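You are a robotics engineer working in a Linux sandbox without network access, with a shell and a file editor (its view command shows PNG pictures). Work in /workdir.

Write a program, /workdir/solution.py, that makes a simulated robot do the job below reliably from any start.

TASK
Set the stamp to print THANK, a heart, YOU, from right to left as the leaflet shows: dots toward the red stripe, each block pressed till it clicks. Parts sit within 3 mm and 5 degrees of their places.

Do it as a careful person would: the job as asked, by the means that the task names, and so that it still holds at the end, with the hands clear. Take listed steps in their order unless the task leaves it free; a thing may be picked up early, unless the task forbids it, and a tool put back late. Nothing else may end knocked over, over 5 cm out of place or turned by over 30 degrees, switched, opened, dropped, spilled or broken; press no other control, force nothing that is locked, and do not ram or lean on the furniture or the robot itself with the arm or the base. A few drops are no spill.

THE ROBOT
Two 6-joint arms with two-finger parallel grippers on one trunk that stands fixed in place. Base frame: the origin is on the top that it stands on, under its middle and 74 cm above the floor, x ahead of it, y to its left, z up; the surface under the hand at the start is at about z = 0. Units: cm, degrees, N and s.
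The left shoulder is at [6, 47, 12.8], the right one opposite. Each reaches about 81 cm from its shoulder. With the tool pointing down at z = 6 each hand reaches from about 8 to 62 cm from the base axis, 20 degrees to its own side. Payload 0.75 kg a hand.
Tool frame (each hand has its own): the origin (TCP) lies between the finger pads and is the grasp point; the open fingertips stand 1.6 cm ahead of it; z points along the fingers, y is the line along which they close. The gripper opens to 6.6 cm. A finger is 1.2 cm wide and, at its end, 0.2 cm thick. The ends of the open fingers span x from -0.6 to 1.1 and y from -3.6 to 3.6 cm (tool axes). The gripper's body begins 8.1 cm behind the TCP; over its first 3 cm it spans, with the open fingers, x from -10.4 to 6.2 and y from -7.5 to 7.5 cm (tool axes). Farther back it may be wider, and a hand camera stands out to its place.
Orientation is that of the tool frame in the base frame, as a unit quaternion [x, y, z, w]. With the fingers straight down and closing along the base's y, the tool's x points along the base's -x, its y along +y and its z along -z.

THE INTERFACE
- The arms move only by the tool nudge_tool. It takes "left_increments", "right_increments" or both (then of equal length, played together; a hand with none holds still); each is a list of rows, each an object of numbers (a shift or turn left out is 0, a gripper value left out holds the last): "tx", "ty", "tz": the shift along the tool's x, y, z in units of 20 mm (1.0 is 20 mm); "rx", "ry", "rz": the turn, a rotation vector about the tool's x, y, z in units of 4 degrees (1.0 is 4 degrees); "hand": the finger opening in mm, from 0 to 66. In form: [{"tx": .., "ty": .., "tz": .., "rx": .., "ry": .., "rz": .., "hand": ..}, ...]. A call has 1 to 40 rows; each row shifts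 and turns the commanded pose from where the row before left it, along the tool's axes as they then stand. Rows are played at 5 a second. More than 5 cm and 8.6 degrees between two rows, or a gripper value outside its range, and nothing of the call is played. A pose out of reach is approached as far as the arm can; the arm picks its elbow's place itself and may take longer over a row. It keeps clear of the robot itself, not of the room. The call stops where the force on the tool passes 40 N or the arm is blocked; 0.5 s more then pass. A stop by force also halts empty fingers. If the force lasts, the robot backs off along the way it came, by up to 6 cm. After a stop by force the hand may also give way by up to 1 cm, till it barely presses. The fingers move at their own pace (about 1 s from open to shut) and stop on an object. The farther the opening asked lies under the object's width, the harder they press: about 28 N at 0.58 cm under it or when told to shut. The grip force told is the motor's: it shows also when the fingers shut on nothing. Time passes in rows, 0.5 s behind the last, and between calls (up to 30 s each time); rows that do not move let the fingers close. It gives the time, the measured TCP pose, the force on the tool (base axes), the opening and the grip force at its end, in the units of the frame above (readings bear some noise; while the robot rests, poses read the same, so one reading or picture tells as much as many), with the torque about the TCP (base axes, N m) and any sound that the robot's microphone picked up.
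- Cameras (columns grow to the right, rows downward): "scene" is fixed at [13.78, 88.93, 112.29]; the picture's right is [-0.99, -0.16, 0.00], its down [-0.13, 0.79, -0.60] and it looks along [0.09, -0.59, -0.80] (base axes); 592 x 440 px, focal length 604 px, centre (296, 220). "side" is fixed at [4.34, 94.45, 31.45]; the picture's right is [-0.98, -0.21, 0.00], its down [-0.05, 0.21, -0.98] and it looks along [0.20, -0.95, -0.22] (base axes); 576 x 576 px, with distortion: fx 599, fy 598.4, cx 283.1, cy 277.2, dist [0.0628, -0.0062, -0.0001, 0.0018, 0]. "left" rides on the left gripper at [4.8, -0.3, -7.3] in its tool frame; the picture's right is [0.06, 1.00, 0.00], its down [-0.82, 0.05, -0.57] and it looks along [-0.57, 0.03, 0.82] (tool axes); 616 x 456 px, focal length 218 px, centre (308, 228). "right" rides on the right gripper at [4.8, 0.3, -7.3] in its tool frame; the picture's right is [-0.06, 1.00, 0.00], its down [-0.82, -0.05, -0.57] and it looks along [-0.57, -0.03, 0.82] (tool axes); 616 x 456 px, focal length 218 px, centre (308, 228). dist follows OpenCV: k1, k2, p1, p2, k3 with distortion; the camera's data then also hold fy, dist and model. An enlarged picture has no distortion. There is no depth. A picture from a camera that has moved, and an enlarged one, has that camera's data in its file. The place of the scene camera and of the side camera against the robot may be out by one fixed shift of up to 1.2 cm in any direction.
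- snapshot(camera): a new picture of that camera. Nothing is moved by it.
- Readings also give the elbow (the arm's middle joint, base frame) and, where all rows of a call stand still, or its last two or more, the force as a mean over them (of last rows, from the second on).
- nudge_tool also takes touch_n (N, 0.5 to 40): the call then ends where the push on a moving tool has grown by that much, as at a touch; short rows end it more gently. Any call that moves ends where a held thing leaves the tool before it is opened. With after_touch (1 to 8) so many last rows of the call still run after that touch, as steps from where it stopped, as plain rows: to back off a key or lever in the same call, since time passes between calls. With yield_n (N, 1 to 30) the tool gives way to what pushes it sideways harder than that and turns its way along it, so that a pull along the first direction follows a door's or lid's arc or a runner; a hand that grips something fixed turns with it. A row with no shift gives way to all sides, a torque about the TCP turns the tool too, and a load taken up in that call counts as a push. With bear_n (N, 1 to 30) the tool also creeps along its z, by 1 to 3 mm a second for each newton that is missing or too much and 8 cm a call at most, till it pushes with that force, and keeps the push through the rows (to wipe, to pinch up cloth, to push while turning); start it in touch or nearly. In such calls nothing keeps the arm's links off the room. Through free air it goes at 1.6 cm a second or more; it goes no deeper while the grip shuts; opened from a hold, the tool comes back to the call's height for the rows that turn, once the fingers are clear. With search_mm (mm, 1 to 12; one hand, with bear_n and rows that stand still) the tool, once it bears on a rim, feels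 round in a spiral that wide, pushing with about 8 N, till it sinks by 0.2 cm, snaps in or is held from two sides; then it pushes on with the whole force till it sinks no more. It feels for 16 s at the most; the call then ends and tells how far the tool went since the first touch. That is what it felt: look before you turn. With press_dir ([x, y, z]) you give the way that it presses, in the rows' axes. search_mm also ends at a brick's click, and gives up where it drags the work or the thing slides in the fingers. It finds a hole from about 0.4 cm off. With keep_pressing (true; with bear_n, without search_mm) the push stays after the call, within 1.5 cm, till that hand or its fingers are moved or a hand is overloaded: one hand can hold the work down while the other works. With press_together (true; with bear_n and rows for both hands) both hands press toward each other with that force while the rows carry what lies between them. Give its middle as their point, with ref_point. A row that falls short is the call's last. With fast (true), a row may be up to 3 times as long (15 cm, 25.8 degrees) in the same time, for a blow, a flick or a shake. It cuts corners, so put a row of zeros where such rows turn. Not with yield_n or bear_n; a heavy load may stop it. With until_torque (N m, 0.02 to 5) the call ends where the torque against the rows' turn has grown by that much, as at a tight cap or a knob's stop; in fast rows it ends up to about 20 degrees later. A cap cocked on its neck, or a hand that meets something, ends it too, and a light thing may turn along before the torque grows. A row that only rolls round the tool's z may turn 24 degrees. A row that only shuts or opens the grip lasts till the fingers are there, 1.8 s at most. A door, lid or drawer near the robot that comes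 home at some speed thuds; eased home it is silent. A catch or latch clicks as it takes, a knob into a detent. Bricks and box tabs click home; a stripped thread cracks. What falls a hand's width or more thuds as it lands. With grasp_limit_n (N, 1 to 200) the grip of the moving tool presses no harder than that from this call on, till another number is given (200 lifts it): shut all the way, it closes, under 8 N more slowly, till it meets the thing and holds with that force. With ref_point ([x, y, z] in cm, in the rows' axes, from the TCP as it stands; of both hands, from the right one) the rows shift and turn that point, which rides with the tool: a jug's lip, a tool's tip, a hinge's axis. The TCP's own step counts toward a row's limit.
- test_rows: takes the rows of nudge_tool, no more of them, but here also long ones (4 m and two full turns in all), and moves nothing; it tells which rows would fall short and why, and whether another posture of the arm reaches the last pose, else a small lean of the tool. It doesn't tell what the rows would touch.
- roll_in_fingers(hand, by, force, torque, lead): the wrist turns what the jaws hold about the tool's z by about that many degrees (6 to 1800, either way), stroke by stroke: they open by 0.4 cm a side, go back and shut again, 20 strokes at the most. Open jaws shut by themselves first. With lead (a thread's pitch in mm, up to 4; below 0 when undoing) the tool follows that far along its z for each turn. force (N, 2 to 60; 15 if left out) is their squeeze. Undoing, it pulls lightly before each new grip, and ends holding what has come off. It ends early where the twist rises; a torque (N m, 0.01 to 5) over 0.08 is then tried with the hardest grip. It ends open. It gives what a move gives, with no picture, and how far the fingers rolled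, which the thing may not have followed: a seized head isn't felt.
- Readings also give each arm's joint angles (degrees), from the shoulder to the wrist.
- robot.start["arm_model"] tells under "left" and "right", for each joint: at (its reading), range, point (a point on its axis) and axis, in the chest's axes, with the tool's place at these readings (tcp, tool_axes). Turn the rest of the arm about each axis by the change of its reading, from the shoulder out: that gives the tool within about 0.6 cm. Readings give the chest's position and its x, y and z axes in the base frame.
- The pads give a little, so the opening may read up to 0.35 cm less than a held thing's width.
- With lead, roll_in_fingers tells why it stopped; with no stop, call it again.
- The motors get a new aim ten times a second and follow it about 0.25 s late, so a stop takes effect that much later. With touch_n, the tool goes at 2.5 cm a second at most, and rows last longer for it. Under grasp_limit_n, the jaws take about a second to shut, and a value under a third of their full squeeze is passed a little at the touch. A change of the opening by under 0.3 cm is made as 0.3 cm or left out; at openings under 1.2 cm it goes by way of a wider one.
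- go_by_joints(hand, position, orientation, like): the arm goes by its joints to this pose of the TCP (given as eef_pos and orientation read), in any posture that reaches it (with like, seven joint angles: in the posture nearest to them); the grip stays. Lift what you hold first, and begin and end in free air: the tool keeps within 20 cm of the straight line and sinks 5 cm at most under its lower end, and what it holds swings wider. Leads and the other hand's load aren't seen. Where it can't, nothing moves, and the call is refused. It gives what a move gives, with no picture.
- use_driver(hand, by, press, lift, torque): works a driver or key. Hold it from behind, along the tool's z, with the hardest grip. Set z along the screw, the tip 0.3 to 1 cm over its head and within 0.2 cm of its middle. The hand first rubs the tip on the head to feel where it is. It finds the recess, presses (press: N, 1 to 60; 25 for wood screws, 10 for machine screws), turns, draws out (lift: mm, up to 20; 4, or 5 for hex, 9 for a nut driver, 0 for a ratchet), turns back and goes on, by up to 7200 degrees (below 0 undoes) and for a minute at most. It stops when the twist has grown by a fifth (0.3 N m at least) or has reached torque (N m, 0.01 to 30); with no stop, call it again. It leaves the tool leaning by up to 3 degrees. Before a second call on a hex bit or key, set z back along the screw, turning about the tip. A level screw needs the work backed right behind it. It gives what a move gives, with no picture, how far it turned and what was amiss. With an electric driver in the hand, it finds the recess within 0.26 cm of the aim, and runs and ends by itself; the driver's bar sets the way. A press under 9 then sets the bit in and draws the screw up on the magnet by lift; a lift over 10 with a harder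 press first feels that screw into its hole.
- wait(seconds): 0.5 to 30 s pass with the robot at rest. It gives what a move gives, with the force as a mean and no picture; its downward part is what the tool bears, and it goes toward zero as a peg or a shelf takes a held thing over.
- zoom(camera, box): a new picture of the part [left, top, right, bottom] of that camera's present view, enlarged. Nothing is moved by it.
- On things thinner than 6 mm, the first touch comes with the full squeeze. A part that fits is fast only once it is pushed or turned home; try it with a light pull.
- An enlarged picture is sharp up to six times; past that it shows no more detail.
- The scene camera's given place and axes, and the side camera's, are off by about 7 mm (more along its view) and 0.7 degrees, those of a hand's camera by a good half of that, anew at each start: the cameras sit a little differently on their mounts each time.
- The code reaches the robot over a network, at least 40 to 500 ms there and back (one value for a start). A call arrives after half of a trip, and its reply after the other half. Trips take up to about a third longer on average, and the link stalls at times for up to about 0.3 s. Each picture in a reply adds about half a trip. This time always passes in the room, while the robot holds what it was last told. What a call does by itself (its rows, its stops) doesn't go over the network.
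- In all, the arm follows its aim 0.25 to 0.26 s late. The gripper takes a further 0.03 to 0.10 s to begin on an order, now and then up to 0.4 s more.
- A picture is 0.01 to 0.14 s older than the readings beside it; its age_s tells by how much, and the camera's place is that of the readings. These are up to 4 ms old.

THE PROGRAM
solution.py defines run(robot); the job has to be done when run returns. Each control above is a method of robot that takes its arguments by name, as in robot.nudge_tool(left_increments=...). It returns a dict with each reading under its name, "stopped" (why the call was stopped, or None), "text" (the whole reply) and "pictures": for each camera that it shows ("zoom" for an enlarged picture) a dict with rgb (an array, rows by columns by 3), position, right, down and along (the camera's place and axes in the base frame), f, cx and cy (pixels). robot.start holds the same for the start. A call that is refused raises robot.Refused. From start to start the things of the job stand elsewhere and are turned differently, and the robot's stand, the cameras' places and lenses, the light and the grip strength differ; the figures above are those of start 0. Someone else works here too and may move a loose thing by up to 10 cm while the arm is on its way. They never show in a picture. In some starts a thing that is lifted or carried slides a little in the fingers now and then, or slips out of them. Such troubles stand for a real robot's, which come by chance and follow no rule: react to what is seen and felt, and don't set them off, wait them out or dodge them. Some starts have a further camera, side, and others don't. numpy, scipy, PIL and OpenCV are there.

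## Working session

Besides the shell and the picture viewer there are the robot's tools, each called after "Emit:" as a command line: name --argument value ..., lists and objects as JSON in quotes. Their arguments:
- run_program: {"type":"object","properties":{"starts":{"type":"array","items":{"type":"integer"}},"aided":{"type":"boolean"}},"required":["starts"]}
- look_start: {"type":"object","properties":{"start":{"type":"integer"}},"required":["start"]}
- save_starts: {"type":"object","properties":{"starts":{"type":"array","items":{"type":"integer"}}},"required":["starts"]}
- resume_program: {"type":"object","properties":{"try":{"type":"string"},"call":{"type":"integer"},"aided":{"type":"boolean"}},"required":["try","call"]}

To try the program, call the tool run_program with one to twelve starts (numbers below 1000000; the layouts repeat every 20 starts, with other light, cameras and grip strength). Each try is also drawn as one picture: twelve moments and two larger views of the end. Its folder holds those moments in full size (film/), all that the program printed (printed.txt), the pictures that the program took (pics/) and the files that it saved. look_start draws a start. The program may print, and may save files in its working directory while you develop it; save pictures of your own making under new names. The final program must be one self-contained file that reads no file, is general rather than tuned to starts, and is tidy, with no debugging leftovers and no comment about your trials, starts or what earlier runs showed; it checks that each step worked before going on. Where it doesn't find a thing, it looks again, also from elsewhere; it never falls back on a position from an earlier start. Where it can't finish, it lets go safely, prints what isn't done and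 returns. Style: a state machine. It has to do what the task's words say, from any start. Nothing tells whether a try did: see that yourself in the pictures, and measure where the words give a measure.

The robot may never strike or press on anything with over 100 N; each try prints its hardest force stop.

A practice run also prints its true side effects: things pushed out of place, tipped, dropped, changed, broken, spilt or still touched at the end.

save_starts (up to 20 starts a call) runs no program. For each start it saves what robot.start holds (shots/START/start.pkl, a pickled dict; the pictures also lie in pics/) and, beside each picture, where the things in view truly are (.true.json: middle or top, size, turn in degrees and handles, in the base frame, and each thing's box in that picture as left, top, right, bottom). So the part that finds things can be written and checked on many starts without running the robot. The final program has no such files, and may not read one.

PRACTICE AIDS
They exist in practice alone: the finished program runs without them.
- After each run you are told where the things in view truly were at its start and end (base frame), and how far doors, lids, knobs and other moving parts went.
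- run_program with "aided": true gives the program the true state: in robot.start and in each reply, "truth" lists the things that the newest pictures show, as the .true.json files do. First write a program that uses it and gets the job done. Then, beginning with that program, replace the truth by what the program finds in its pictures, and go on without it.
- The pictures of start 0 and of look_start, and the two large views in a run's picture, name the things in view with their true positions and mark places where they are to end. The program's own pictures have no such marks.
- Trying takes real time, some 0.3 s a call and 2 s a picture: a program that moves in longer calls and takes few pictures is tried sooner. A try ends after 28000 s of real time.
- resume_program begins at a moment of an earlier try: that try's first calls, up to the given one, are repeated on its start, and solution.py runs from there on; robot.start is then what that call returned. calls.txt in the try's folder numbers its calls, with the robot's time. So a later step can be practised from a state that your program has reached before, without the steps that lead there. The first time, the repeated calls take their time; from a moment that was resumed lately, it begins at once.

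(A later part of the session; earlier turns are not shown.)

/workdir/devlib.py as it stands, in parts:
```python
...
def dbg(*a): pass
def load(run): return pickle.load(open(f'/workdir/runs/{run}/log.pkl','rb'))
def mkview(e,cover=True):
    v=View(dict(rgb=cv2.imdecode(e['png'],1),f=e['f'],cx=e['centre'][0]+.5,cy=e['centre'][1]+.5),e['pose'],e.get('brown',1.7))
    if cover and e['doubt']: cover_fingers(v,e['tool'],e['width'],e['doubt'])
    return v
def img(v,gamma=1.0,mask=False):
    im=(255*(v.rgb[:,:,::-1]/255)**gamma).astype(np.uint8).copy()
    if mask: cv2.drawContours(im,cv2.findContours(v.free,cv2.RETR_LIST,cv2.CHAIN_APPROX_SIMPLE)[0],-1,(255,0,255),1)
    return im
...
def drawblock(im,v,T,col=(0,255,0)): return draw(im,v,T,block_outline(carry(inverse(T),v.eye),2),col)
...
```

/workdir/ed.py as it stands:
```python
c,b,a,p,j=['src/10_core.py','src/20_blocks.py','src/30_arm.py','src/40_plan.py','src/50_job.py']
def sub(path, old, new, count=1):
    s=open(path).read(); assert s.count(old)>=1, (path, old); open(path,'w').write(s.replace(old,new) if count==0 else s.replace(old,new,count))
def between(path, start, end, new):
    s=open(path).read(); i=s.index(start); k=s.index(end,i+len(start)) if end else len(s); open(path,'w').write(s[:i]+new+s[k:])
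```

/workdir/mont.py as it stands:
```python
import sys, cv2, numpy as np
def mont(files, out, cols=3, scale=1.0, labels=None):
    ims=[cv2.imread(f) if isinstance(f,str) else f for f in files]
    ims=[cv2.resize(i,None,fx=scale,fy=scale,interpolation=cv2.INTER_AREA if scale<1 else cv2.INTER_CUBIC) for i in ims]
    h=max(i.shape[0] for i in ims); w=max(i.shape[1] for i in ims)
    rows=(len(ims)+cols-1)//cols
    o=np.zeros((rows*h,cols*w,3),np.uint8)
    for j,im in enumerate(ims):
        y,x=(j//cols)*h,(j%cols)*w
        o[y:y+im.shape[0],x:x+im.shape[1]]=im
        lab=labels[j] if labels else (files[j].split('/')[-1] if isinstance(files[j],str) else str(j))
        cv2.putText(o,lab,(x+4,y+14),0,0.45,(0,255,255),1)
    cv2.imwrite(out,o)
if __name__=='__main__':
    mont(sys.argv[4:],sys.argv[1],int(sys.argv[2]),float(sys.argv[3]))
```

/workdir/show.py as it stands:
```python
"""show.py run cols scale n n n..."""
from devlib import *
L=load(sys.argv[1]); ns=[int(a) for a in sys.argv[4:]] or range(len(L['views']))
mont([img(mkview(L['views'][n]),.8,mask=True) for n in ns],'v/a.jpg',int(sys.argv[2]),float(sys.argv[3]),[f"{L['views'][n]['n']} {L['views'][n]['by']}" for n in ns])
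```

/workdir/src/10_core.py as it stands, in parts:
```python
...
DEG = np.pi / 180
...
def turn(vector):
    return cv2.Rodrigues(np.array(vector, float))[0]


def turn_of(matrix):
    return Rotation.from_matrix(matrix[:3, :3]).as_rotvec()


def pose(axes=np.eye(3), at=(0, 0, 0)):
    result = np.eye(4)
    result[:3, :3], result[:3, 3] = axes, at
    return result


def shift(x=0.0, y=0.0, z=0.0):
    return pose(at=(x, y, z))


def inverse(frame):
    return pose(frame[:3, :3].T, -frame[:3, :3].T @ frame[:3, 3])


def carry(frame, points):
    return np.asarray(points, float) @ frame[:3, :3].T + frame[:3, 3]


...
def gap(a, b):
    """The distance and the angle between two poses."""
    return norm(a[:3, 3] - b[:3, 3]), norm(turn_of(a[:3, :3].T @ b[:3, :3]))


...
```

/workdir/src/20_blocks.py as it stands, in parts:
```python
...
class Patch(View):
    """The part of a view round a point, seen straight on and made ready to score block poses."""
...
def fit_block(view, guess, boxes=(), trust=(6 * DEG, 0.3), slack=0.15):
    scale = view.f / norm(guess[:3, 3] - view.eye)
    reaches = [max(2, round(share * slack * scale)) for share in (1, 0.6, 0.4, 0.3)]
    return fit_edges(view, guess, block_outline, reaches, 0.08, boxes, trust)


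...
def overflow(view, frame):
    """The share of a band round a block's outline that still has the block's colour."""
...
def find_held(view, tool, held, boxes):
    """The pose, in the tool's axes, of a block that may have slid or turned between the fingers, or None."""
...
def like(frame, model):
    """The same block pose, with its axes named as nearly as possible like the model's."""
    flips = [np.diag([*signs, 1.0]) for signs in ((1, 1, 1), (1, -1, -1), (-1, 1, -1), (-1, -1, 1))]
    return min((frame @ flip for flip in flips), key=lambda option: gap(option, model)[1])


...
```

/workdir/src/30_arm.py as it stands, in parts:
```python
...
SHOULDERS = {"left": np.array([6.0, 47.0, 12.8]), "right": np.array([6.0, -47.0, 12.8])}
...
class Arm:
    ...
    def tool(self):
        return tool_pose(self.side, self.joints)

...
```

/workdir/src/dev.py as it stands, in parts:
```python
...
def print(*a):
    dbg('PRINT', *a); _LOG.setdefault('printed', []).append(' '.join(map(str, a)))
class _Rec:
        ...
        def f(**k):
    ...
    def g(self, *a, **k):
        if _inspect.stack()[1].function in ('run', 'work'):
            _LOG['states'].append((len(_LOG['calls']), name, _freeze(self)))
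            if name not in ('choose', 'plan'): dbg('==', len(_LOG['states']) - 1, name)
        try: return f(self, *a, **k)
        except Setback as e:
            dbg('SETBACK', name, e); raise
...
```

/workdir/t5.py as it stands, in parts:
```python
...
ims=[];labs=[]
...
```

```bash
cd /workdir; cat > lg.sh <<'E'
#!/bin/bash
# lg.sh run from to
grep -v -E '^\[[0-9]+ [0-9]+s\]        ?(step|press|tamp|held fit)' runs/$1/dev.txt | sed -n "${2:-1},${3:-\$}p" | sed -E 's/ +/ /g' | cut -c1-${W:-170}
E
chmod +x lg.sh; for s in 0 1 3 9; do echo "-- $s"; grep -E 'SETBACK|MISS|<|REFUSED|Trace' runs/011_start$s/dev.txt | grep -v "heard: snap" | sed -E 's/^\[[0-9]+ [0-9]+s\] *//' | sed -E 's/\[.*\]$//' | cut -c1-200 | sort | uniq -c; done; ./lg.sh 011_start9 | grep -n -A45 -m1 '== .* pick'
```

```text
-- 0
      6 SETBACK enter the holder isn't where it was
      4 SETBACK line_up the holder isn't where it was
-- 1
     15 < test_rows None 
      2 MISS 
     16 SETBACK pick there is no clear way to the block
-- 3
      6 MISS 
      9 SETBACK carry_on the block isn't in the fingers as it should be
      5 SETBACK enter the block isn't in the fingers as it should be
      1 SETBACK line_up the block isn't in the fingers as it should be
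      1 SETBACK put_down the block isn't in the fingers as it should be
-- 9
      2 SETBACK enter the holder isn't where it was
68:[186 343s] == 40 pick
69-[186 343s] pick T right lean 38 2.4 3.6 2.43 goal [ 37.88 -39.49 2.2 ]
70-[189 348s] view 59 nothing at [ 28.19 -39.06 1.62]
71-[189 348s] == 42 examine
72-[192 352s] view 60 nothing at [ 28.19 -39.06 1.62]
73-[195 355s] view 61 nothing at [ 28.19 -39.06 1.62]
74-[195 355s] == 44 search
75-[204 371s] new block 0.87 [ 23.08 -32.72 1.72]
76-[204 371s] new block 0.48 [ 17.45 -44.34 1.33]
77-[204 371s] == 46 examine
78-[207 387s] view 65 None [ 23.46 -32.58 1.7 ] [-0.09 -1. 0.03] tilt 2 None
79-[210 395s] view 66 T [ 23.18 -32.51 1.65] [-0.09 -1. -0.01] tilt 1 T
80-[210 395s] == 48 examine
81-[213 399s] view 67 nothing at [ 17.45 -44.34 1.33]
82-[216 403s] view 68 nothing at [ 17.45 -44.34 1.33]
83-[216 403s] == 51 pick
84-[216 403s] pick T right lean 38 2.4 4.4 2.39 goal [ 35.73 -13.5 2.2 ]
85-[220 414s] view 69 T [ 23.25 -32.57 1.58] [-0.09 -1. -0.02] tilt 1 None
86-[223 417s] near [0.02 0.04 0.03] 0.33 0.85
87-[225 420s] at [-0.07 -0.06 0.05] gripped 2.3
88-[226 422s] == 52 carry_on
89-[227 422s] held 72 [0.3 0. 1.66] moved [ 0.02 -0.06 0.32] [ 0.82 12.83 0.44]
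90-[227 422s] == 53 put_down
91-[231 431s] held 74 [0.27 0.01 1.37] moved [-0.03 0. -0.29] [ -0.49 -11.73 -0.07]
92-[234 436s] down [0.04 0.07 0.04] [1.9 1.1 2.5]
93-[238 441s] view 75 T [ 39.98 -37.44 1.76] [ 0.47 0.86 -0.19] tilt 11 None
94-[238 441s] == 56 pick
95-[238 441s] pick T right lean 45 2.4 4.4 1.85 goal [ 35.88 -39.5 2.2 ]
96-[242 454s] view 76 T [ 39.83 -37.4 1.67] [ 0.5 0.86 -0.01] tilt 1 T
97-[243 454s] == 59 pick
98-[243 454s] pick T right lean 38 2.4 4.4 1.58 goal [ 37.88 -39.49 2.2 ]
99-[246 457s] view 78 T [ 39.85 -37.41 1.66] [ 0.5 0.87 -0.01] tilt 1 T
100-[249 459s] near [0. 0.03 0.03] 0.75 0.94
101-[251 463s] at [-0.04 -0.06 0.11] gripped 2.3
102-[252 465s] == 60 carry_on
103-[253 465s] held 81 [0.31 0.03 1.26] moved [ 0.07 -0.04 -0.03] [-1.34 -0.32 -0.22]
104-[253 465s] == 61 put_down
105-[257 472s] held 83 [0.44 0.01 1.47] moved [ 0.13 -0.02 0.22] [1.38 0.91 1.16]
106-[259 477s] down [0.01 0.06 0.01] [ 2. -0.9 4.1]
107-[263 482s] view 84 T [ 37.81 -39.39 2.1 ] [-0.01 -0.01 1. ] tilt 1 T
108-[263 482s] == 64 pick
109-[263 482s] pick T right lean 1 2.4 4.4 1.53 goal None
110-[266 487s] view 85 T [ 37.82 -39.42 2.11] [0.01 0.01 1. ] tilt 1 T
111-[269 490s] near [ 0. 0.04 -0. ] 0.75 0.85
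112-[272 494s] at [ 0.01 -0.07 -0.04] gripped 2.3
113-[273 496s] == 65 carry_on
```

```bash
cd /workdir && ./lg.sh 011_start9 113 135; echo; grep -m1 -B2 -A1 'test_rows' runs/011_start1/dev.txt | cut -c1-600; echo; grep -B4 'SETBACK .* fingers' runs/011_start3/dev.txt | grep -B1 -E 'SETBACK' | grep -v -e '--' | sed -E 's/ +/ /g' | cut -c1-90 | paste - - | cut -c1-130
```

```text
[273 496s] == 65 carry_on
[274 496s] held 88 [ 0.16 -0.01 1.85] moved [-0.04 -0.07 -0.04] [-0.08 0.66 -0.11]
[274 496s] == 66 line_up
[277 501s] holder [22.91 -7.07 2.94] [ -0.85 0.38 -89.63] 0.94 158
[278 501s] held 90 [ 0.16 -0.01 1.85] moved [ 0. 0. -0.] [ 0.06 -0.05 0. ]
[278 501s] == 67 enter
[286 509s] SETBACK enter the holder isn't where it was
[286 509s] == 68 recover
[288 512s] == 69 let_go
[293 523s] == 70 seek_holder
[294 523s] == 71 survey
[332 586s] new block 0.55 [ 23. -12.26 3.9 ]
[332 586s] new block 0.45 [22.96 -7.07 3.9 ]
[332 586s] new block 0.45 [ 23.16 -16.19 4.18]
[332 586s] == 73 examine
[337 628s] view 104 nothing at [22.96 -7.07 3.9 ]
[340 637s] view 105 nothing at [22.96 -7.07 3.9 ]
[340 637s] == 75 examine
[343 642s] view 106 nothing at [ 23.16 -16.19 4.18]
[346 649s] view 107 nothing at [ 23.16 -16.19 4.18]
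[346 649s] == 77 examine
[349 654s] view 108 nothing at [ 23. -12.26 3.9 ]
[352 662s] view 109 nothing at [ 23. -12.26 3.9 ]

[492 734s] == 109 pick
[492 734s] pick K left lean 45 2.4 4.4 2.78 goal [33.25 32.15  2.2 ]
[493 734s]   < test_rows None ["left hand would fall short: row 10, 11, 12, 13, 14, 15, 16, 17 (row 10: the arm would meet the robot's body; short by 0.6 cm and 1.0 degrees; no clear posture reaches the last pose from here; it does with the tool turned by [19.0, 7.0, -22.0] degrees about the base axes)"]
[493 734s] SETBACK pick there is no clear way to the block

[204 338s] held fit 22 0.97 117 0.61	[204 338s] SETBACK put_down the block isn't in the fingers as it should be
[206 340s] held fit 22 0.97 117 0.61	[206 340s] SETBACK carry_on the block isn't in the fingers as it should be
[348 511s] held fit 22 0.61 50 0.66	[348 511s] SETBACK enter the block isn't in the fingers as it should be
[364 524s] held fit 22 0.52 59 0.59	[364 524s] SETBACK enter the block isn't in the fingers as it should be
[398 561s] held fit 22 0.77 85 0.74	[398 561s] SETBACK enter the block isn't in the fingers as it should be
[414 573s] held fit 22 0.62 67 0.58	[414 573s] SETBACK enter the block isn't in the fingers as it should be
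[517 698s] held fit 22 0.71 54 0.69	[517 698s] SETBACK enter the block isn't in the fingers as it should be
[564 751s] held fit 22 0.99 67 0.32	[564 751s] SETBACK carry_on the block isn't in the fingers as it should be
[566 752s] held fit 22 1.0 68 0.34	[566 752s] SETBACK carry_on the block isn't in the fingers as it should be
[678 901s] held fit 22 0.97 64 -0.19	[678 901s] SETBACK carry_on the block isn't in the fingers as it should be
[680 903s] held fit 22 0.95 63 -0.21	[680 903s] SETBACK carry_on the block isn't in the fingers as it should be
[805 1062s] held fit 1 0.89 49 1.01	[805 1062s] SETBACK carry_on the block isn't in the fingers as it should be
[808 1065s] held fit 1 0.89 49 1.01	[808 1065s] SETBACK carry_on the block isn't in the fingers as it should be
[994 1337s] held fit 22 0.83 44 0.94	[994 1337s] SETBACK carry_on the block isn't in the fingers as it should be
[997 1340s] held fit 1 0.94 50 1.07	[997 1340s] SETBACK carry_on the block isn't in the fingers as it should be
[1734 2334s] held fit 22 0.8 101 0.69	[1734 2334s] SETBACK line_up the block isn't in the fingers as it should be
```

```bash
cd /workdir && python3 show.py 011_start9 4 0.6 72 74 81 83 88 89 90 91
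```

```text
(no output)
```

View /workdir/v/a.jpg

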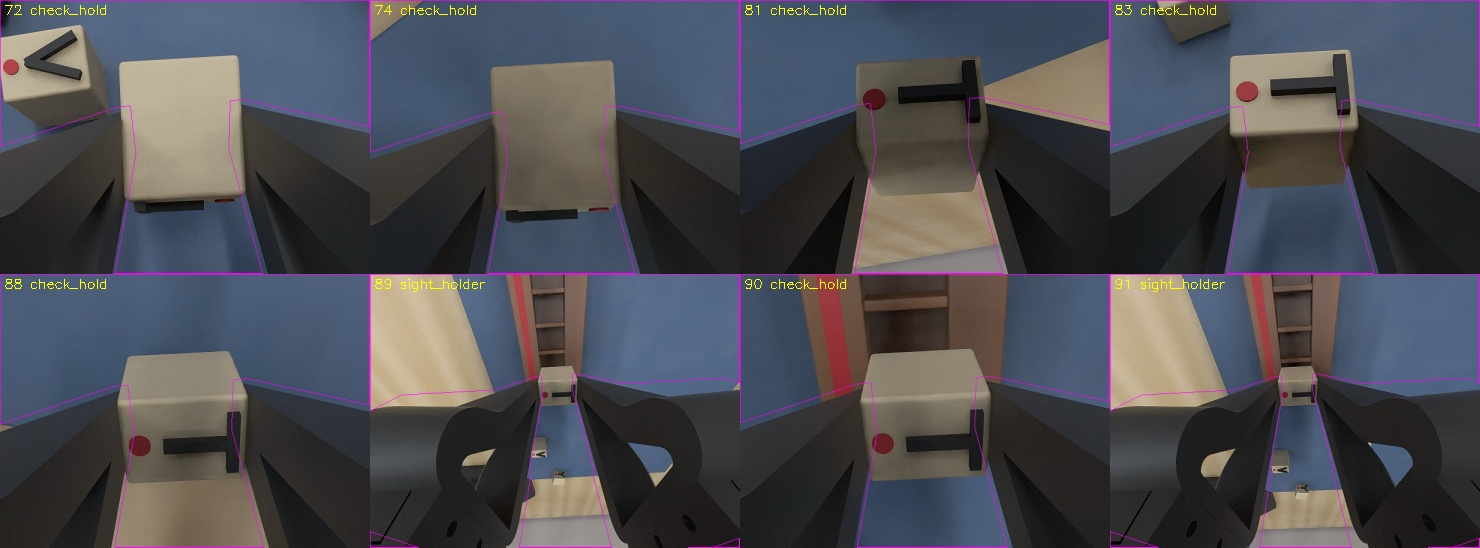

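```bash
cd /workdir && cat > t9.py <<'E'
from devlib import *
import devlib,sys
L=load(sys.argv[1]); ims=[]; calls=[int(a) for a in sys.argv[2:]]
for e in L['views']:
    if e['by']=='check_hold' and e['call'] in calls:
        v=mkview(e); f=fit_block(v,e['tool']@e['held'],slack=.1)
        im=img(v,.8); drawblock(im,v,e['tool']@e['held'],(0,0,255)); ims.append(drawblock(im,v,f.pose)[20:420,100:520])
mont(ims,'v/a.jpg',5,.7)
E
python3 t9.py 011_start3 204 348 364 398 414 517 564 678 805 1734
cat > steps.py <<'E'
import sys,re,numpy as np
np.set_printoptions(precision=1,suppress=True,linewidth=200)
for run in sys.argv[1:]:
    rows=[];letter=None
    for l in open(f'/workdir/runs/{run}/dev.txt'):
        t=l.split('] ',1)[-1].split()
        if t[:1]==['pick']: letter=t[1]+' '+t[2][0]
        if t[:1]==['step']: rows.append([float(x) for x in re.findall(r'-?\d+\.?\d*',l.split('step')[1])])
        if 'MISS' in l or ('==' in l and 'press' in l):
            r=np.array(rows); k=np.argmin(np.abs(r[:,0]-.35))
            print(run[4:],letter,'MISS' if 'MISS' in l else 'in  ',' '.join(f'{x[1]:4.1f},{x[2]:4.1f},{x[3]:4.1f}|{x[6]:2.0f} ' for x in r[max(k-1,0):]))
        if '==' in l and 'enter' in l: rows=[]
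E
python3 steps.py 011_start1 011_start3
```

```text
start1 T r MISS  0.1, 0.8, 7.0| 4   0.7,-0.9, 3.4| 0  -1.6,-1.8, 1.1| 3  -1.6,-1.8, 1.0| 9  -1.6,-1.7, 1.0|13  -1.9,-1.6, 1.0|15 
start1 T r MISS -0.3, 1.2, 6.9| 3   0.0, 0.0, 3.2| 4  -0.5,-0.2, 1.0| 6  -0.6,-0.1, 1.0| 9  -0.8,-0.1, 1.0|15  -1.0,-0.0, 0.9|15 
start1 T r in    0.2,-0.7, 6.1| 3   0.8, 0.6, 3.3| 3  -0.0, 0.3, 0.4| 2   0.1, 0.6,-0.0| 9   0.4, 0.8,-4.4| 3 
start1 H r in    0.3,-0.9, 4.5|-1  -0.0,-0.3, 3.9|-2   0.8, 0.0, 0.3| 2  -0.2, 0.3,-1.4| 4   0.2, 0.9,-2.7| 1 
start1 A l in   -1.0, 0.1, 5.9| 1  -0.4, 0.5, 4.3| 4  -0.2,-0.4,-1.9| 2   0.1,-0.0,-3.0| 1 
start1 N l in   -0.7,-0.6, 4.7|-1  -1.0,-0.6, 2.8|-2   0.7,-1.5, 0.3| 2  -0.0,-0.6,-3.0|-0 
start3 T r in   -0.1, 0.6, 7.7| 3  -0.0, 0.4, 4.1| 4  -0.3, 0.5, 0.5| 4   0.1, 0.1,-3.2| 4 
start3 H r in    0.1, 0.2, 6.5| 4   0.0, 0.7, 3.3| 3   0.1,-0.7,-0.1| 4   0.6, 0.0,-4.2| 2 
start3 A r in   -0.5,-0.4, 6.7|-0  -0.1, 0.2, 4.3|-1  -0.1, 0.2, 0.5| 4  -0.1,-0.0,-2.2| 5  -0.2, 0.2,-5.1| 4 
start3 N l in   -0.1, 1.5, 7.5| 1   0.3, 0.8, 4.6| 2  -0.1,-0.1,-0.5| 2   0.3,-0.3,-3.7| 2 
start3 K l in    0.2, 0.3, 7.6|-0  -1.0,-1.5, 2.5| 2  -0.4,-1.2,-0.3| 1   1.0,-0.5,-1.5| 5   0.5,-0.5,-2.4| 5   0.3,-0.1,-4.8| 5 
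start3 heart l MISS -0.3, 0.9,13.6| 3  -0.6,-0.1, 9.5| 3 
start3 heart l MISS  0.0, 0.7,14.3| 2   0.3, 0.2,10.6| 4 
start3 heart l MISS  0.1,-0.6,14.2| 3   0.1,-0.5,10.2| 3 
start3 heart l in   -0.7, 1.1, 6.9|-1   1.0, 1.7, 4.7| 3   0.5, 0.2, 0.6| 3  -0.1,-0.2,-1.6| 5  -0.3,-0.4,-5.3| 4 
start3 Y l MISS -0.8, 0.1, 5.8|-0  -0.5, 0.3, 3.6|-2   0.1, 0.6, 0.6| 3  -0.1, 0.5,-0.3| 7  -0.1, 0.5,-0.5|11   0.0, 0.5,-0.6|13 
start3 Y l MISS -0.0,-0.6,14.1| 3  -0.3, 0.5,10.3| 3 
start3 Y l in    0.3,-0.3, 7.3| 3  -0.8, 0.0, 3.1| 2   0.3, 0.9, 0.1| 4  -0.3, 0.1,-4.0| 3 
start3 O l in   -2.0, 1.3, 6.5|-1   1.2, 1.0, 4.2| 0   0.1, 1.3, 0.5| 3   0.1, 0.8,-2.5| 3   0.1, 0.7,-5.0| 3 
start3 U l MISS  0.3, 0.2,14.5| 4   0.2, 0.9,11.1| 2 
start3 U l in   -0.8, 1.3, 6.4| 2   0.0, 0.6, 4.0| 4  -0.3, 0.8, 1.0| 3  -0.3, 0.4,-2.0| 6  -0.2,-0.1,-5.7| 3 
```

View /workdir/v/a.jpg

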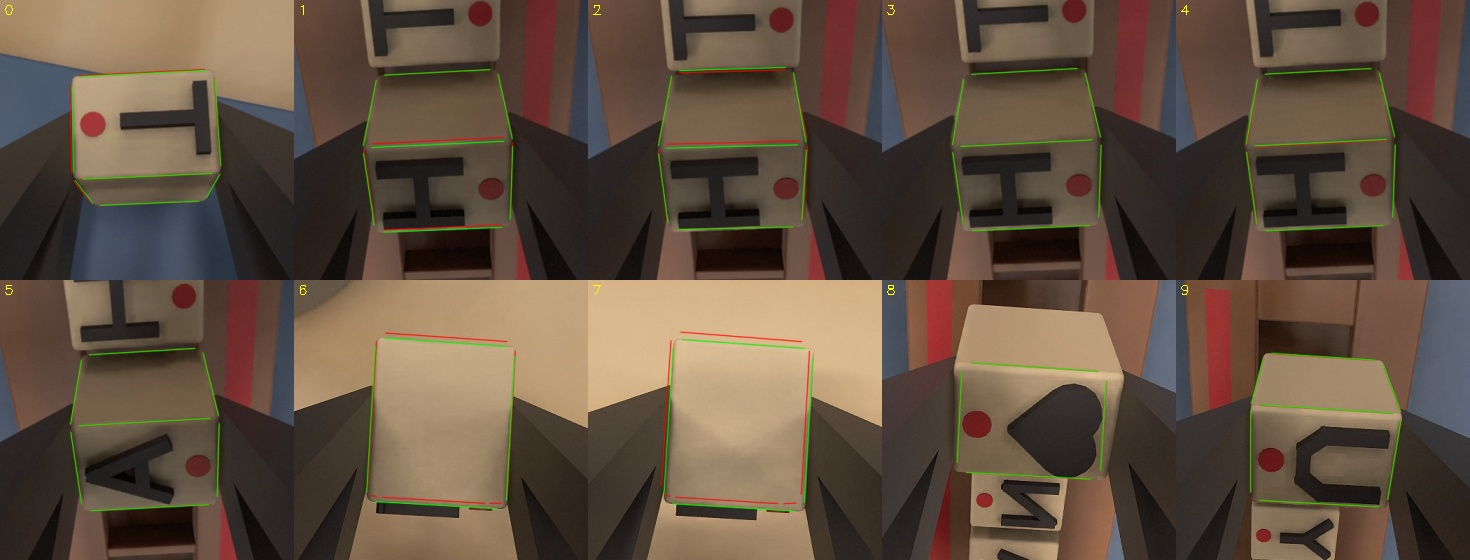

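```bash
cd /workdir && python3 - <<'E'
from ed import *
between(b,'def find_held','def like(','''def find_held(view, tool, held, boxes):
    """The pose, in the tool's axes, of a block that may have slid or turned between the fingers, or None."""
    def merit(fit):
        return fit.share + min(fit.count, 200) / 500 - 1.5 * overflow(view, fit.pose) - 0.2 * gap(fit.pose, tool @ held)[1]

    view.free[:] = 1  # the fingers hide nothing that lies between them
    fit = fit_block(view, tool @ held, boxes, slack=0.1)
    if fit.share < 0.85 or overflow(view, fit.pose) > 0.05:
        patch, fits = Patch(view, carry(tool, held[:3, 3]), 8, scale=20), []
        slides = np.array(list(product(np.arange(-1.2, 1.21, 0.06), [0], np.arange(-1.5, 1.21, 0.1))))
        middles = carry(tool, held[:3, 3] * (X + Z) + slides)
        for angle in np.arange(-60, 61, 6) * DEG:
            axes = tool[:3, :3] @ turn(angle * Y) @ held[:3, :3]
            scores = patch.scores(patch.coarse, np.tile(axes, (len(middles), 1, 1)), middles)
            fits.append(fit_block(view, pose(axes, middles[scores.argmax()]), boxes, slack=0.1))
        other = max(fits, key=merit)
        fit = other if merit(other) > merit(fit) + 0.08 else fit
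    found = inverse(tool) @ fit.pose
    dbg('      held fit', fit.share, fit.count, merit(fit))
    return found if fit.share > 0.6 and fit.count > 80 and abs(found[1, 3]) < 0.3 else None


''')
E
cat > t10.py <<'E'
from devlib import *
import devlib,sys
last=[None]
devlib.dbg=lambda *a: last.__setitem__(0,a[1:])
for run in sys.argv[1:]:
    L=load(run); prev=None; pv=-9; line=''
    for e in L['views']:
        if e['by']=='pick' and line: print(line); line=''; prev=None
        if e['by']!='check_hold': continue
        v=mkview(e); h0=e['held'] if prev is None else prev
        h=find_held(v,e['tool'],h0,())
        if prev is None: base=h0; line=f"{run[4:]} v{e['n']} ({h0[0,3]:.2f},{h0[2,3]:.2f}):"
        line+=' NONE' if h is None else f" [{h[0,3]:.2f} {h[2,3]:.2f} {turn_of(h@inverse(base))[1]/DEG:.1f}° {last[0][0]:.1f}]"
        prev=h if h is not None else h0
    print(line)
E
python3 t10.py 011_start3 011_start1 011_start9 | cut -c1-260
```

```text
start3 v61 (0.16,1.29): [0.09 1.35 -0.2° 0.9] [0.10 1.33 -0.2° 0.9] [0.10 1.33 -0.2° 0.8] [0.11 1.30 0.6° 0.8] [0.10 1.31 0.6° 0.9]
start3 v76 (0.26,1.39): [0.22 1.45 3.1° 0.8] [0.23 1.44 2.4° 0.7]
start3 v83 (0.40,1.36): [0.44 1.40 0.1° 0.9] [0.44 1.39 0.1° 0.8]
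start3 v90 (0.16,1.78): [0.17 1.84 -0.0° 0.9] [0.17 1.80 1.1° 0.9] [0.17 1.80 1.0° 0.9]
start3 v100 (0.21,1.40): [0.20 1.43 0.1° 0.9] [0.21 1.39 -0.6° 0.9]
start3 v107 (0.19,1.83): [0.12 1.79 -0.2° 0.8] [0.12 1.79 -0.2° 0.9] [0.12 1.79 -0.2° 0.8] [0.12 1.79 -0.3° 0.8] [0.12 1.79 -0.2° 0.9] [0.12 1.83 2.7° 0.8]
start3 v121 (0.06,1.82): [0.00 1.94 -0.1° 0.7] [0.02 1.84 1.2° 0.9] [0.03 1.83 1.0° 0.8] [0.03 1.84 1.2° 0.9] [0.03 1.83 0.9° 0.9] [0.03 1.82 0.9° 0.8]
start3 v135 (0.21,1.86): [0.15 1.90 -0.3° 0.7] [0.15 1.90 -0.0° 0.8] [0.15 1.90 -0.2° 0.8]
start3 v145 (0.17,1.35): [0.26 1.36 0.8° 1.0] [0.26 1.35 0.8° 1.0]
start3 v152 (0.16,1.90): [0.14 1.94 0.9° 0.9] [0.13 1.93 1.4° 0.8] [0.13 1.93 1.3° 0.8] [0.13 1.93 1.4° 0.8] [0.13 1.93 1.4° 0.9] [0.09 1.94 -1.5° 0.8]
start3 v167 (0.21,1.43): [0.15 1.36 0.4° 0.9] [0.15 1.36 0.4° 1.0]
start3 v174 (0.16,1.38): [0.20 1.38 -0.1° 0.9] [0.18 1.38 0.9° 0.9]
start3 v181 (0.22,1.35): [-0.53 -0.27 8.2° 0.7] NONE
start3 v188 (0.23,1.62): [0.24 1.61 -0.2° 0.9] [0.24 1.61 -0.1° 0.9] [0.25 1.61 -0.1° 0.9]
start3 v198 (0.25,1.31): [0.17 1.19 0.9° 0.9] [0.17 1.20 0.9° 0.9]
start3 v205 (0.07,1.20): [0.10 1.25 -0.1° 0.9] [0.09 1.25 1.9° 0.9]
start3 v212 (0.17,1.28): [0.20 1.29 1.2° 0.9] [0.19 1.29 2.1° 0.8]
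start3 v219 (0.30,1.67): [0.23 1.73 -0.2° 0.9] [0.24 1.71 -0.2° 1.0] [0.24 1.71 -0.1° 0.9]
start3 v229 (0.26,1.83): [0.30 1.85 0.2° 0.9] [0.30 1.84 0.2° 0.8] [0.30 1.84 0.2° 0.9] [0.30 1.85 0.2° 0.8] [0.30 1.85 0.2° 0.8]
start3 v241 (0.56,1.53): [0.45 1.48 3.1° 0.9] [0.46 1.47 2.8° 0.9]
start3 v248 (0.18,1.40): [0.16 1.53 0.0° 0.8] [0.21 1.40 2.0° 0.8]
start3 v255 (0.15,1.66): [0.21 1.67 0.8° 0.8] [0.23 1.69 0.0° 0.9] [0.23 1.69 -0.0° 0.8] [0.22 1.69 -0.0° 0.8]
start3 v265 (0.09,1.39): [0.07 1.34 -0.2° 0.9] [0.06 1.35 2.0° 0.9]
start3 v272 (0.13,1.30): [0.12 1.36 -0.2° 0.9] [0.12 1.36 -0.1° 0.9]
start3 v284 (0.22,1.43): [0.33 1.42 0.1° 0.9] [0.33 1.41 0.4° 0.7]
start3 v291 (0.26,1.80): [0.32 1.81 0.8° 0.8] [0.33 1.84 0.0° 0.8] [0.33 1.84 0.0° 0.8] [0.33 1.84 -0.0° 0.9] [0.33 1.84 -0.1° 0.8]
start3 v302 (0.24,1.79): [0.26 1.83 0.1° 0.9] [0.27 1.81 0.1° 0.8] [0.27 1.82 0.1° 0.8] [0.27 1.80 0.1° 0.8] [0.27 1.81 0.1° 0.8] [0.26 1.82 0.1° 0.8]
start3 v317 (0.13,1.44): [0.13 1.51 0.6° 0.8] [0.13 1.53 -0.3° 0.8]
start3 v324 (0.25,1.42): [0.27 1.45 -0.3° 0.8] [0.31 1.38 0.4° 0.7]
start3 v331 (0.09,1.58): [0.14 1.60 1.0° 0.9] [0.15 1.60 1.0° 0.9] [0.15 1.60 1.0° 0.9] [0.15 1.60 1.0° 0.8] [0.15 1.60 1.1° 0.9] [0.14 1.60 1.1° 0.9] [0.15 1.60 1.0° 0.9] [0.15 1.60 0.8° 0.8]
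start3 v348 (0.15,1.78): [0.19 1.80 0.9° 0.9] [0.19 1.81 0.9° 0.8] [0.19 1.81 1.0° 0.8] [0.19 1.82 1.0° 0.9] [0.19 1.81 0.9° 0.9] [0.19 1.82 0.9° 0.8]
start3 v361 (0.16,1.37): [0.17 1.36 -0.2° 0.9] [0.17 1.37 -0.2° 0.9]
start3 v368 (0.23,1.45): [0.37 1.37 8.7° 0.9] [0.37 1.38 8.6° 0.9]
start3 v380 (0.23,1.42): [0.35 1.41 0.2° 0.9] [0.36 1.39 0.5° 0.8]
start3 v387 (0.24,1.72): [0.26 1.74 0.9° 0.9] [0.27 1.73 1.0° 0.8] [0.27 1.74 1.0° 0.8] [0.27 1.74 1.0° 0.9]
start3 v397 (0.17,1.76): [0.20 1.82 -0.0° 0.8] [0.21 1.80 -0.0° 0.8] [0.21 1.81 -0.0° 0.8]
start3 v407 (0.19,1.37): [0.17 1.43 0.5° 1.0] [0.18 1.37 -0.8° 0.9]
start3 v414 (0.14,1.98): [0.17 1.96 -0.0° 0.9] [0.16 1.97 0.1° 0.8] [0.16 1.97 0.1° 0.8] [0.16 1.97 0.1° 0.8]
start3 v424 (0.27,1.41): [0.33 1.42 -0.1° 0.9] [0.33 1.43 -0.1° 0.9]
start3 v431 (0.21,1.41): [0.27 1.43 -0.2° 0.9] [0.27 1.44 -0.1° 1.0]
start3 v443 (0.19,1.24): [0.34 1.26 0.3° 0.9] [0.34 1.24 1.1° 0.8]
start3 v450 (0.30,1.80): [0.38 1.87 0.2° 0.8] [0.39 1.90 -0.6° 0.8] [0.39 1.90 -0.6° 0.8]
start3 v460 (-0.68,-0.15): [-0.78 -0.20 -9.9° 1.0]
start3 v466 (0.14,1.35): [0.09 1.38 2.9° 0.9] [0.10 1.31 0.1° 0.8]
start3 v473 (-0.08,1.67): [0.13 1.71 0.5° 0.8] [0.13 1.69 0.5° 0.8] [0.13 1.70 0.5° 0.8] [0.13 1.67 1.2° 0.8]
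start3 v483 (0.22,1.68): [0.27 1.73 0.9° 0.9] [0.27 1.76 0.3° 0.9] [0.27 1.76 0.3° 0.9] [0.26 1.77 0.3° 0.8] [0.26 1.76 0.2° 0.8]
start3 v495 (0.24,1.49): [0.28 1.50 -0.2° 1.0] [0.28 1.50 -0.1° 0.9]
start3 v502 (0.19,1.31): [0.24 1.35 -0.1° 0.9] [0.25 1.34 -0.1° 0.9]
start3 v516 (0.13,1.28): [0.18 1.30 0.3° 0.8] [0.19 1.30 1.0° 0.8]
start3 v523 (0.20,1.76): [0.26 1.77 0.8° 0.8] [0.27 1.81 0.1° 0.9] [0.27 1.81 0.1° 0.8] [0.27 1.80 0.1° 0.9] [0.27 1.81 0.1° 0.8]
start1 v52 (0.20,1.31): [0.27 1.23 0.2° 0.9] [0.27 1.21 1.1° 0.8]
start1 v59 (0.15,1.96): [0.21 1.89 0.6° 0.9] [0.22 1.89 0.7° 0.9] [0.22 1.89 0.7° 0.9] [0.22 1.88 0.7° 0.9] [0.22 1.88 0.7° 0.9] [0.22 1.89 0.8° 0.9] [0.22 1.89 0.8° 0.9] [0.22 1.89 0.7° 0.9] [0.22 1.88 0.7° 0.9]
start1 v79 (0.35,1.39): [0.39 1.35 0.2° 0.8] [0.38 1.33 1.0° 0.8]
start1 v86 (0.27,1.82): [0.33 1.78 0.1° 0.7] [0.39 1.71 3.0° 0.7] NONE
start1 v96 (0.23,1.92): [0.23 2.23 1.2° 0.8] [0.22 2.36 1.2° 0.7] [0.22 2.42 0.6° 0.8] [0.23 2.34 1.4° 0.8]
start1 v106 (0.33,1.83): [0.29 1.85 0.0° 0.8] [0.29 2.10 -0.7° 0.9] [0.29 2.10 -0.7° 0.8]
start1 v116 (0.16,1.26): [0.18 1.14 1.3° 0.9] [0.17 1.35 2.4° 0.7] [0.17 1.35 2.3° 0.8] [0.18 1.33 2.3° 0.9]
start1 v126 (0.19,1.50): [0.18 1.53 0.6° 0.9] [0.19 1.51 0.8° 0.8]
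start1 v133 (0.08,1.82): [0.07 1.83 -0.1° 0.9] [0.07 1.87 -0.7° 0.8] [0.07 1.88 -0.7° 0.8]
start9 v72 (0.28,1.34): [0.28 1.37 1.1° 0.8] [0.27 1.36 1.2° 0.8]
start9 v81 (0.24,1.29): [0.31 1.27 -0.7° 0.9] [0.31 1.71 -0.2° 0.6]
start9 v88 (0.19,1.89): [0.17 1.87 -0.2° 0.9] [0.16 1.88 -0.2° 0.8]
start9 v114 (0.08,1.78): [0.04 1.95 1.3° 0.8] [0.09 1.81 1.3° 0.7]
```

```bash
cd /workdir && cat > t9.py <<'E'
from devlib import *
import sys
ims=[];lab=[]
for spec in sys.argv[1:]:
    run,n0,n1=spec.split(':'); L=load(run); prev=None
    for e in L['views'][int(n0):int(n1)+1]:
        if e['by']=='check_hold':
            v=mkview(e); h0=e['held'] if prev is None else prev; h=find_held(v,e['tool'],h0,())
            im=img(v,.8); drawblock(im,v,e['tool']@h0,(0,0,255))
            if h is not None: drawblock(im,v,e['tool']@h); prev=h
            ims.append(im[20:420,100:520]); lab.append(f"{run[4:]} {e['n']}")
mont(ims,'v/a.jpg',5,.7,lab)
E
python3 t9.py 011_start3:181:183 011_start3:460:460 011_start1:86:90 011_start1:96:102 011_start1:106:108 011_start9:81:83
```

```text
(no output)
```

View /workdir/v/a.jpg

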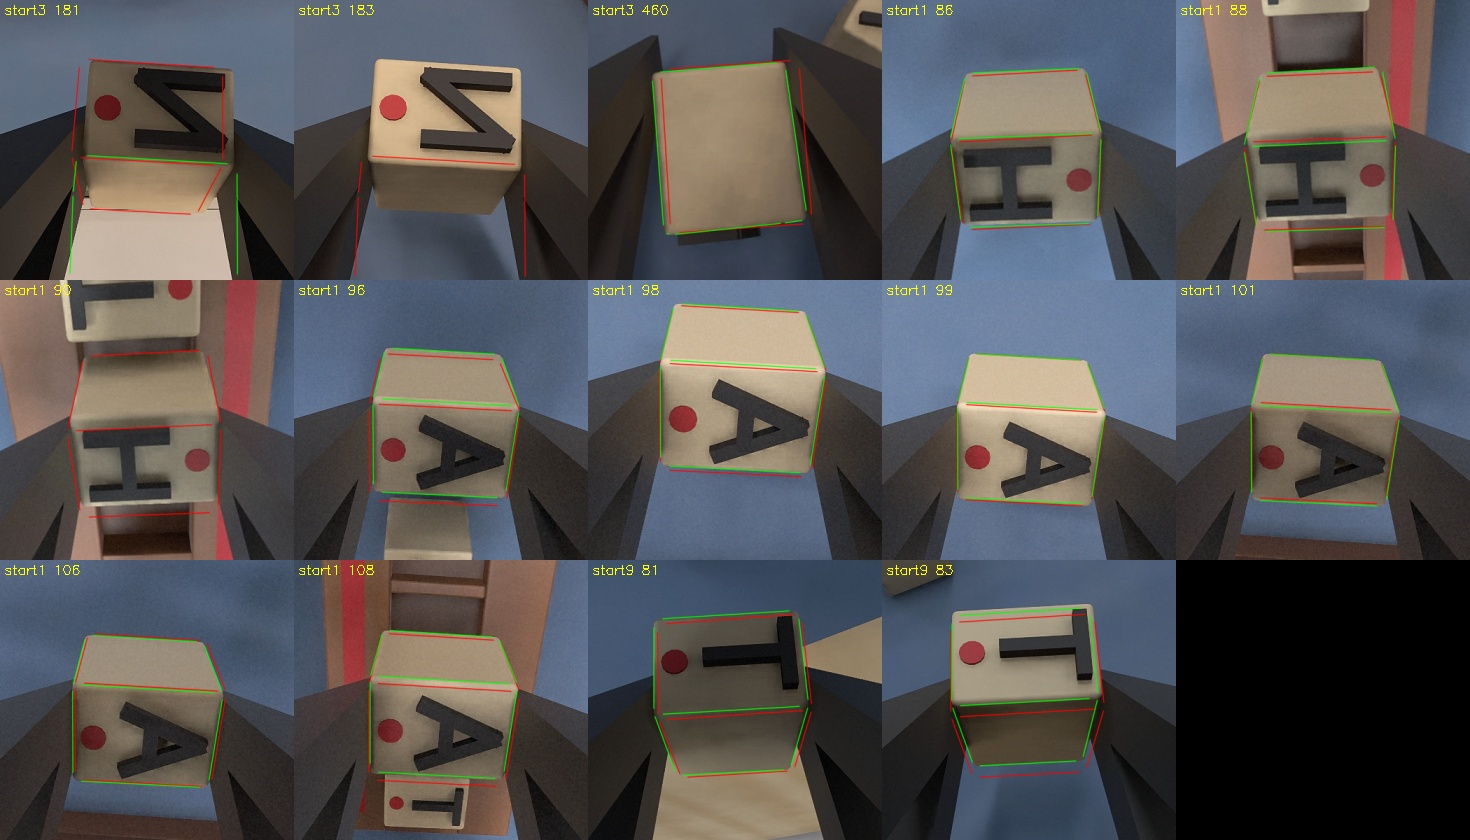

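```bash
cd /workdir && ./lg.sh 011_start3 | grep -B14 -A6 'held 460' | cut -c1-130; cat > t11.py <<'E'
from devlib import *
for run,n,m in (('011_start1',88,86),('011_start1',90,86),('011_start3',181,181)):
    L=load(run); e=L['views'][n]; v=mkview(e); v.free[:]=1; tool=e['tool']; held=L['views'][m]['held']
    res=[]
    for dx,dz in product((-.2,-.1,0,.1,.2),np.arange(-.6,.9,.15)):
        h=shift(dx,-held[1,3],dz)@held; f=fit_block(v,tool@h,slack=.1); g=inverse(tool)@f.pose
        res.append((round(f.share,2),f.count,round(overflow(v,f.pose),2),np.round(g[:3,3],2),np.round(turn_of(g@inverse(held))/DEG,1)))
    print(run,n,held[:3,3]); [print('  ',r) for r in sorted(res,key=lambda r:-r[0])[:4]]
    patch=Patch(v,carry(tool,held[:3,3]),8,scale=20)
    slides = np.array(list(product(np.arange(-1.2, 1.21, 0.06), [0], np.arange(-1.5, 1.21, 0.1))))
    mid=held[:3, 3] * (X + Z) + slides
    for mp in (patch.coarse,patch.fine):
        sc=patch.scores(mp,np.tile(tool[:3,:3]@held[:3,:3],(len(mid),1,1)),carry(tool,mid)); print('  grid',[(mid[k][[0,2]].round(2).tolist(),round(float(sc[k]),2)) for k in np.argsort(-sc)[:4]])
E
python3 t11.py
```

```text
[1503 2001s] holder [17.66 -2.28 2.98] [ -0.71 0.22 -90.2 ] 0.96 242
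[1504 2001s] held 454 [ 0.38 -0. 1.92] moved [-0. 0. 0.1] [-0.06 -1.72 -0.17]
[1509 2007s] == 363 press
[1517 2015s] < nudge_tool None ['heard: snap']
[1521 2021s] == 364 inspect
[1522 2021s] holder [17.72 -2.34 2.99] [ -0.61 0.15 -90.23] 0.93 347
[1523 2021s] seated True (array([0.24, 0.02, 0.77]), array([ 0.04, -1.98, 0. ]), np.float64(0.8238636363636364))
[1523 2021s] SET O
[1523 2021s] == 367 pick
[1523 2021s] pick U right lean 38 2.4 4.4 2.14 goal [28.3 1.38 2.2 ]
[1528 2034s] view 457 U [ 17.18 -20.29 1.62] [-0.58 0.81 -0.11] tilt 7 None
[1531 2036s] near [ 0.01 -0.07 -0.09] 1.46 0.77
[1537 2044s] at [ 0.88 -0.25 1.53] gripped 2.31
[1538 2046s] == 368 carry_on
[1539 2046s] held 460 [-0.76 0.08 -0.21] moved [-0.09 -0.17 -0.07] [ 3.48 -9.63 0.13]
[1539 2046s] == 369 let_go
[1544 2059s] == 371 examine
[1547 2061s] view 461 None [ 33.25 -17.55 1.59] [0.61 0.79 0.01] tilt 1 None
[1550 2068s] view 462 U [ 33.02 -17.37 1.49] [ 0.61 0.79 -0.02] tilt 1 U
[1550 2068s] == 374 pick
[1550 2068s] pick U right lean 38 2.4 4.4 3.2 goal [26.29 -2.61 2.2 ]
011_start1 88 [0.27 0.01 1.82]
   (np.float64(0.84), 147, np.float64(0.0), array([0.33, 0.  , 2.05]), array([ 0.4, -0.8,  0.3]))
   (np.float64(0.83), 146, np.float64(0.0), array([0.33, 0.  , 2.05]), array([ 0.3, -0.9,  0.3]))
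   (np.float64(0.82), 145, np.float64(0.0), array([0.33, 0.  , 2.06]), array([ 0.4, -0.8,  0.3]))
   (np.float64(0.71), 125, np.float64(0.0), array([0.32, 0.  , 2.16]), array([ 0.1, -2.5,  0.4]))
  grid [([0.21, 2.32], 0.61), ([0.15, 2.42], 0.61), ([0.15, 2.52], 0.61), ([0.21, 2.42], 0.6)]
  grid [([0.21, 2.32], 0.54), ([0.27, 2.22], 0.53), ([0.15, 2.42], 0.53), ([0.27, 2.12], 0.51)]
011_start1 90 [0.27 0.01 1.82]
   (np.float64(0.81), 143, np.float64(0.01), array([ 0.33, -0.  ,  2.05]), array([ 0.3, -1.1,  0.3]))
   (np.float64(0.81), 142, np.float64(0.01), array([ 0.34, -0.  ,  2.05]), array([ 0.3, -1.1,  0.3]))
   (np.float64(0.7), 123, np.float64(0.07), array([ 0.34, -0.  ,  2.18]), array([ 0.3, -0.6,  0.7]))
   (np.float64(0.69), 122, np.float64(0.07), array([ 0.34, -0.  ,  2.18]), array([ 0.3, -0.6,  0.7]))
  grid [([0.15, 2.32], 0.55), ([0.09, 2.42], 0.55), ([0.21, 2.22], 0.54), ([0.03, 2.52], 0.54)]
  grid [([0.21, 2.22], 0.45), ([0.27, 2.12], 0.45), ([0.15, 2.42], 0.44), ([0.15, 2.32], 0.44)]
011_start3 181 [ 0.22 -0.16  1.35]
   (np.float64(0.84), 148, np.float64(0.03), array([0.25, 0.  , 1.32]), array([0.3, 1.1, 0.1]))
   (np.float64(0.84), 147, np.float64(0.03), array([0.25, 0.  , 1.32]), array([0.3, 1.1, 0.1]))
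   (np.float64(0.84), 147, np.float64(0.03), array([0.25, 0.  , 1.32]), array([0.3, 1.1, 0.1]))
   (np.float64(0.74), 131, np.float64(0.03), array([ 0.18, -0.01,  1.48]), array([ 0. , -0.5,  0.1]))
  grid [([0.04, 1.65], 0.56), ([0.1, 1.55], 0.56), ([-0.02, 1.75], 0.55), ([0.16, 1.45], 0.54)]
  grid [([0.1, 1.55], 0.47), ([0.16, 1.45], 0.46), ([0.04, 1.65], 0.46), ([0.04, 1.75], 0.45)]
```

```bash
cd /workdir && cat > calls.py <<'E'
from devlib import *
import sys
L=load(sys.argv[1])
for i in range(int(sys.argv[2]),int(sys.argv[3])+1):
    n,k,r=L['calls'][i]
    if n in('zoom','snapshot','test_rows'): print(i+1,n); continue
    side=[s for s in SHOULDERS if s+'_increments' in k][0]; rows=k[side+'_increments']
    tot=np.sum([[w.get(x,0) for x in ('tx','ty','tz','rx','ry','rz')] for w in rows],0)*[2,2,2,4,4,4]
    print(i+1,side[0],len(rows),tot,r[side+'_eef_pos'],r[side+'_contact_force'],np.delete(r[side+'_joint angles'],2),r[side+'_gripper_width'],r['stopped'] or '')
E
python3 calls.py 011_start3 1524 1538; python3 show.py 011_start3 3 0.7 457 459 460
```

```text
1525 l 23 [ 22.44  35.72 -16.21   0.42  -5.81 -89.8 ] [31.41, 41.51, 24.44] [5.6, -1.8, 2.4] [  8.3 -19.7 107.2   5.   91.1   6.4] 6.6 
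1526 test_rows
1527 r 27 [ -14.45   27.71   13.25   41.14   32.92 -118.6 ] [14.27, -18.03, 5.69] [0.3, -8.3, 0.9] [ 86.2  18.  107.8 -18.6  85.6 -27.9] 6.6 
1528 zoom
1529 snapshot
1530 r 3 [ 0.03 -0.23  1.91 -3.15  4.9   0.58] [14.81, -18.77, 4.2] [-0.6, -8.3, 1.4] [ 85.2  22.1 107.  -18.8  87.5 -27.9] 4.39 
1531 zoom
1532 r 7 [ 0.18 -0.05  2.87 -1.47  0.99 -0.41] [15.38, -19.38, 3.11] [-4.4, 4.0, 18.6] [ 84.5  22.5 109.  -19.6  84.8 -27.6] 4.32 
1533 r 2 [ 0.15  0.14  1.17 -1.74  0.65 -0.87] [15.55, -19.72, 2.9] [-7.4, 6.2, 27.1] [ 84.1  22.4 109.7 -19.8  84.2 -27.6] 4.28 
1534 r 2 [ 0.02  0.05  0.54 -1.    0.37 -0.17] [15.65, -19.86, 2.81] [-8.7, 5.9, 31.8] [ 83.8  22.5 109.9 -19.5  84.2 -27.9] 4.28 
1535 r 2 [-0.03  0.06  0.42 -0.71  0.38 -0.11] [15.7, -20.03, 2.73] [-6.9, 0.6, 38.1] [ 83.5  22.5 110.1 -19.3  84.1 -28. ] 4.25 
1536 r 2 [-0.09  0.03  0.3  -0.38  0.43 -0.18] [15.86, -20.69, 1.94] [-0.7, 0.9, 25.1] [ 83.   23.9 110.6 -19.3  84.  -28.8] 4.35 
1537 r 1 [0. 0. 0. 0. 0. 0.] [16.82, -21.48, 1.82] [0.6, 7.0, 26.5] [ 81.2  24.5 111.  -20.   84.7 -28.8] 2.31 
1538 r 7 [ 2.13  0.25 -3.92  1.78 -1.91  0.19] [16.09, -21.35, 4.08] [0.1, -1.0, -5.4] [ 81.5  21.4 110.  -18.2  88.3 -31. ] 2.31 
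1539 zoom
```

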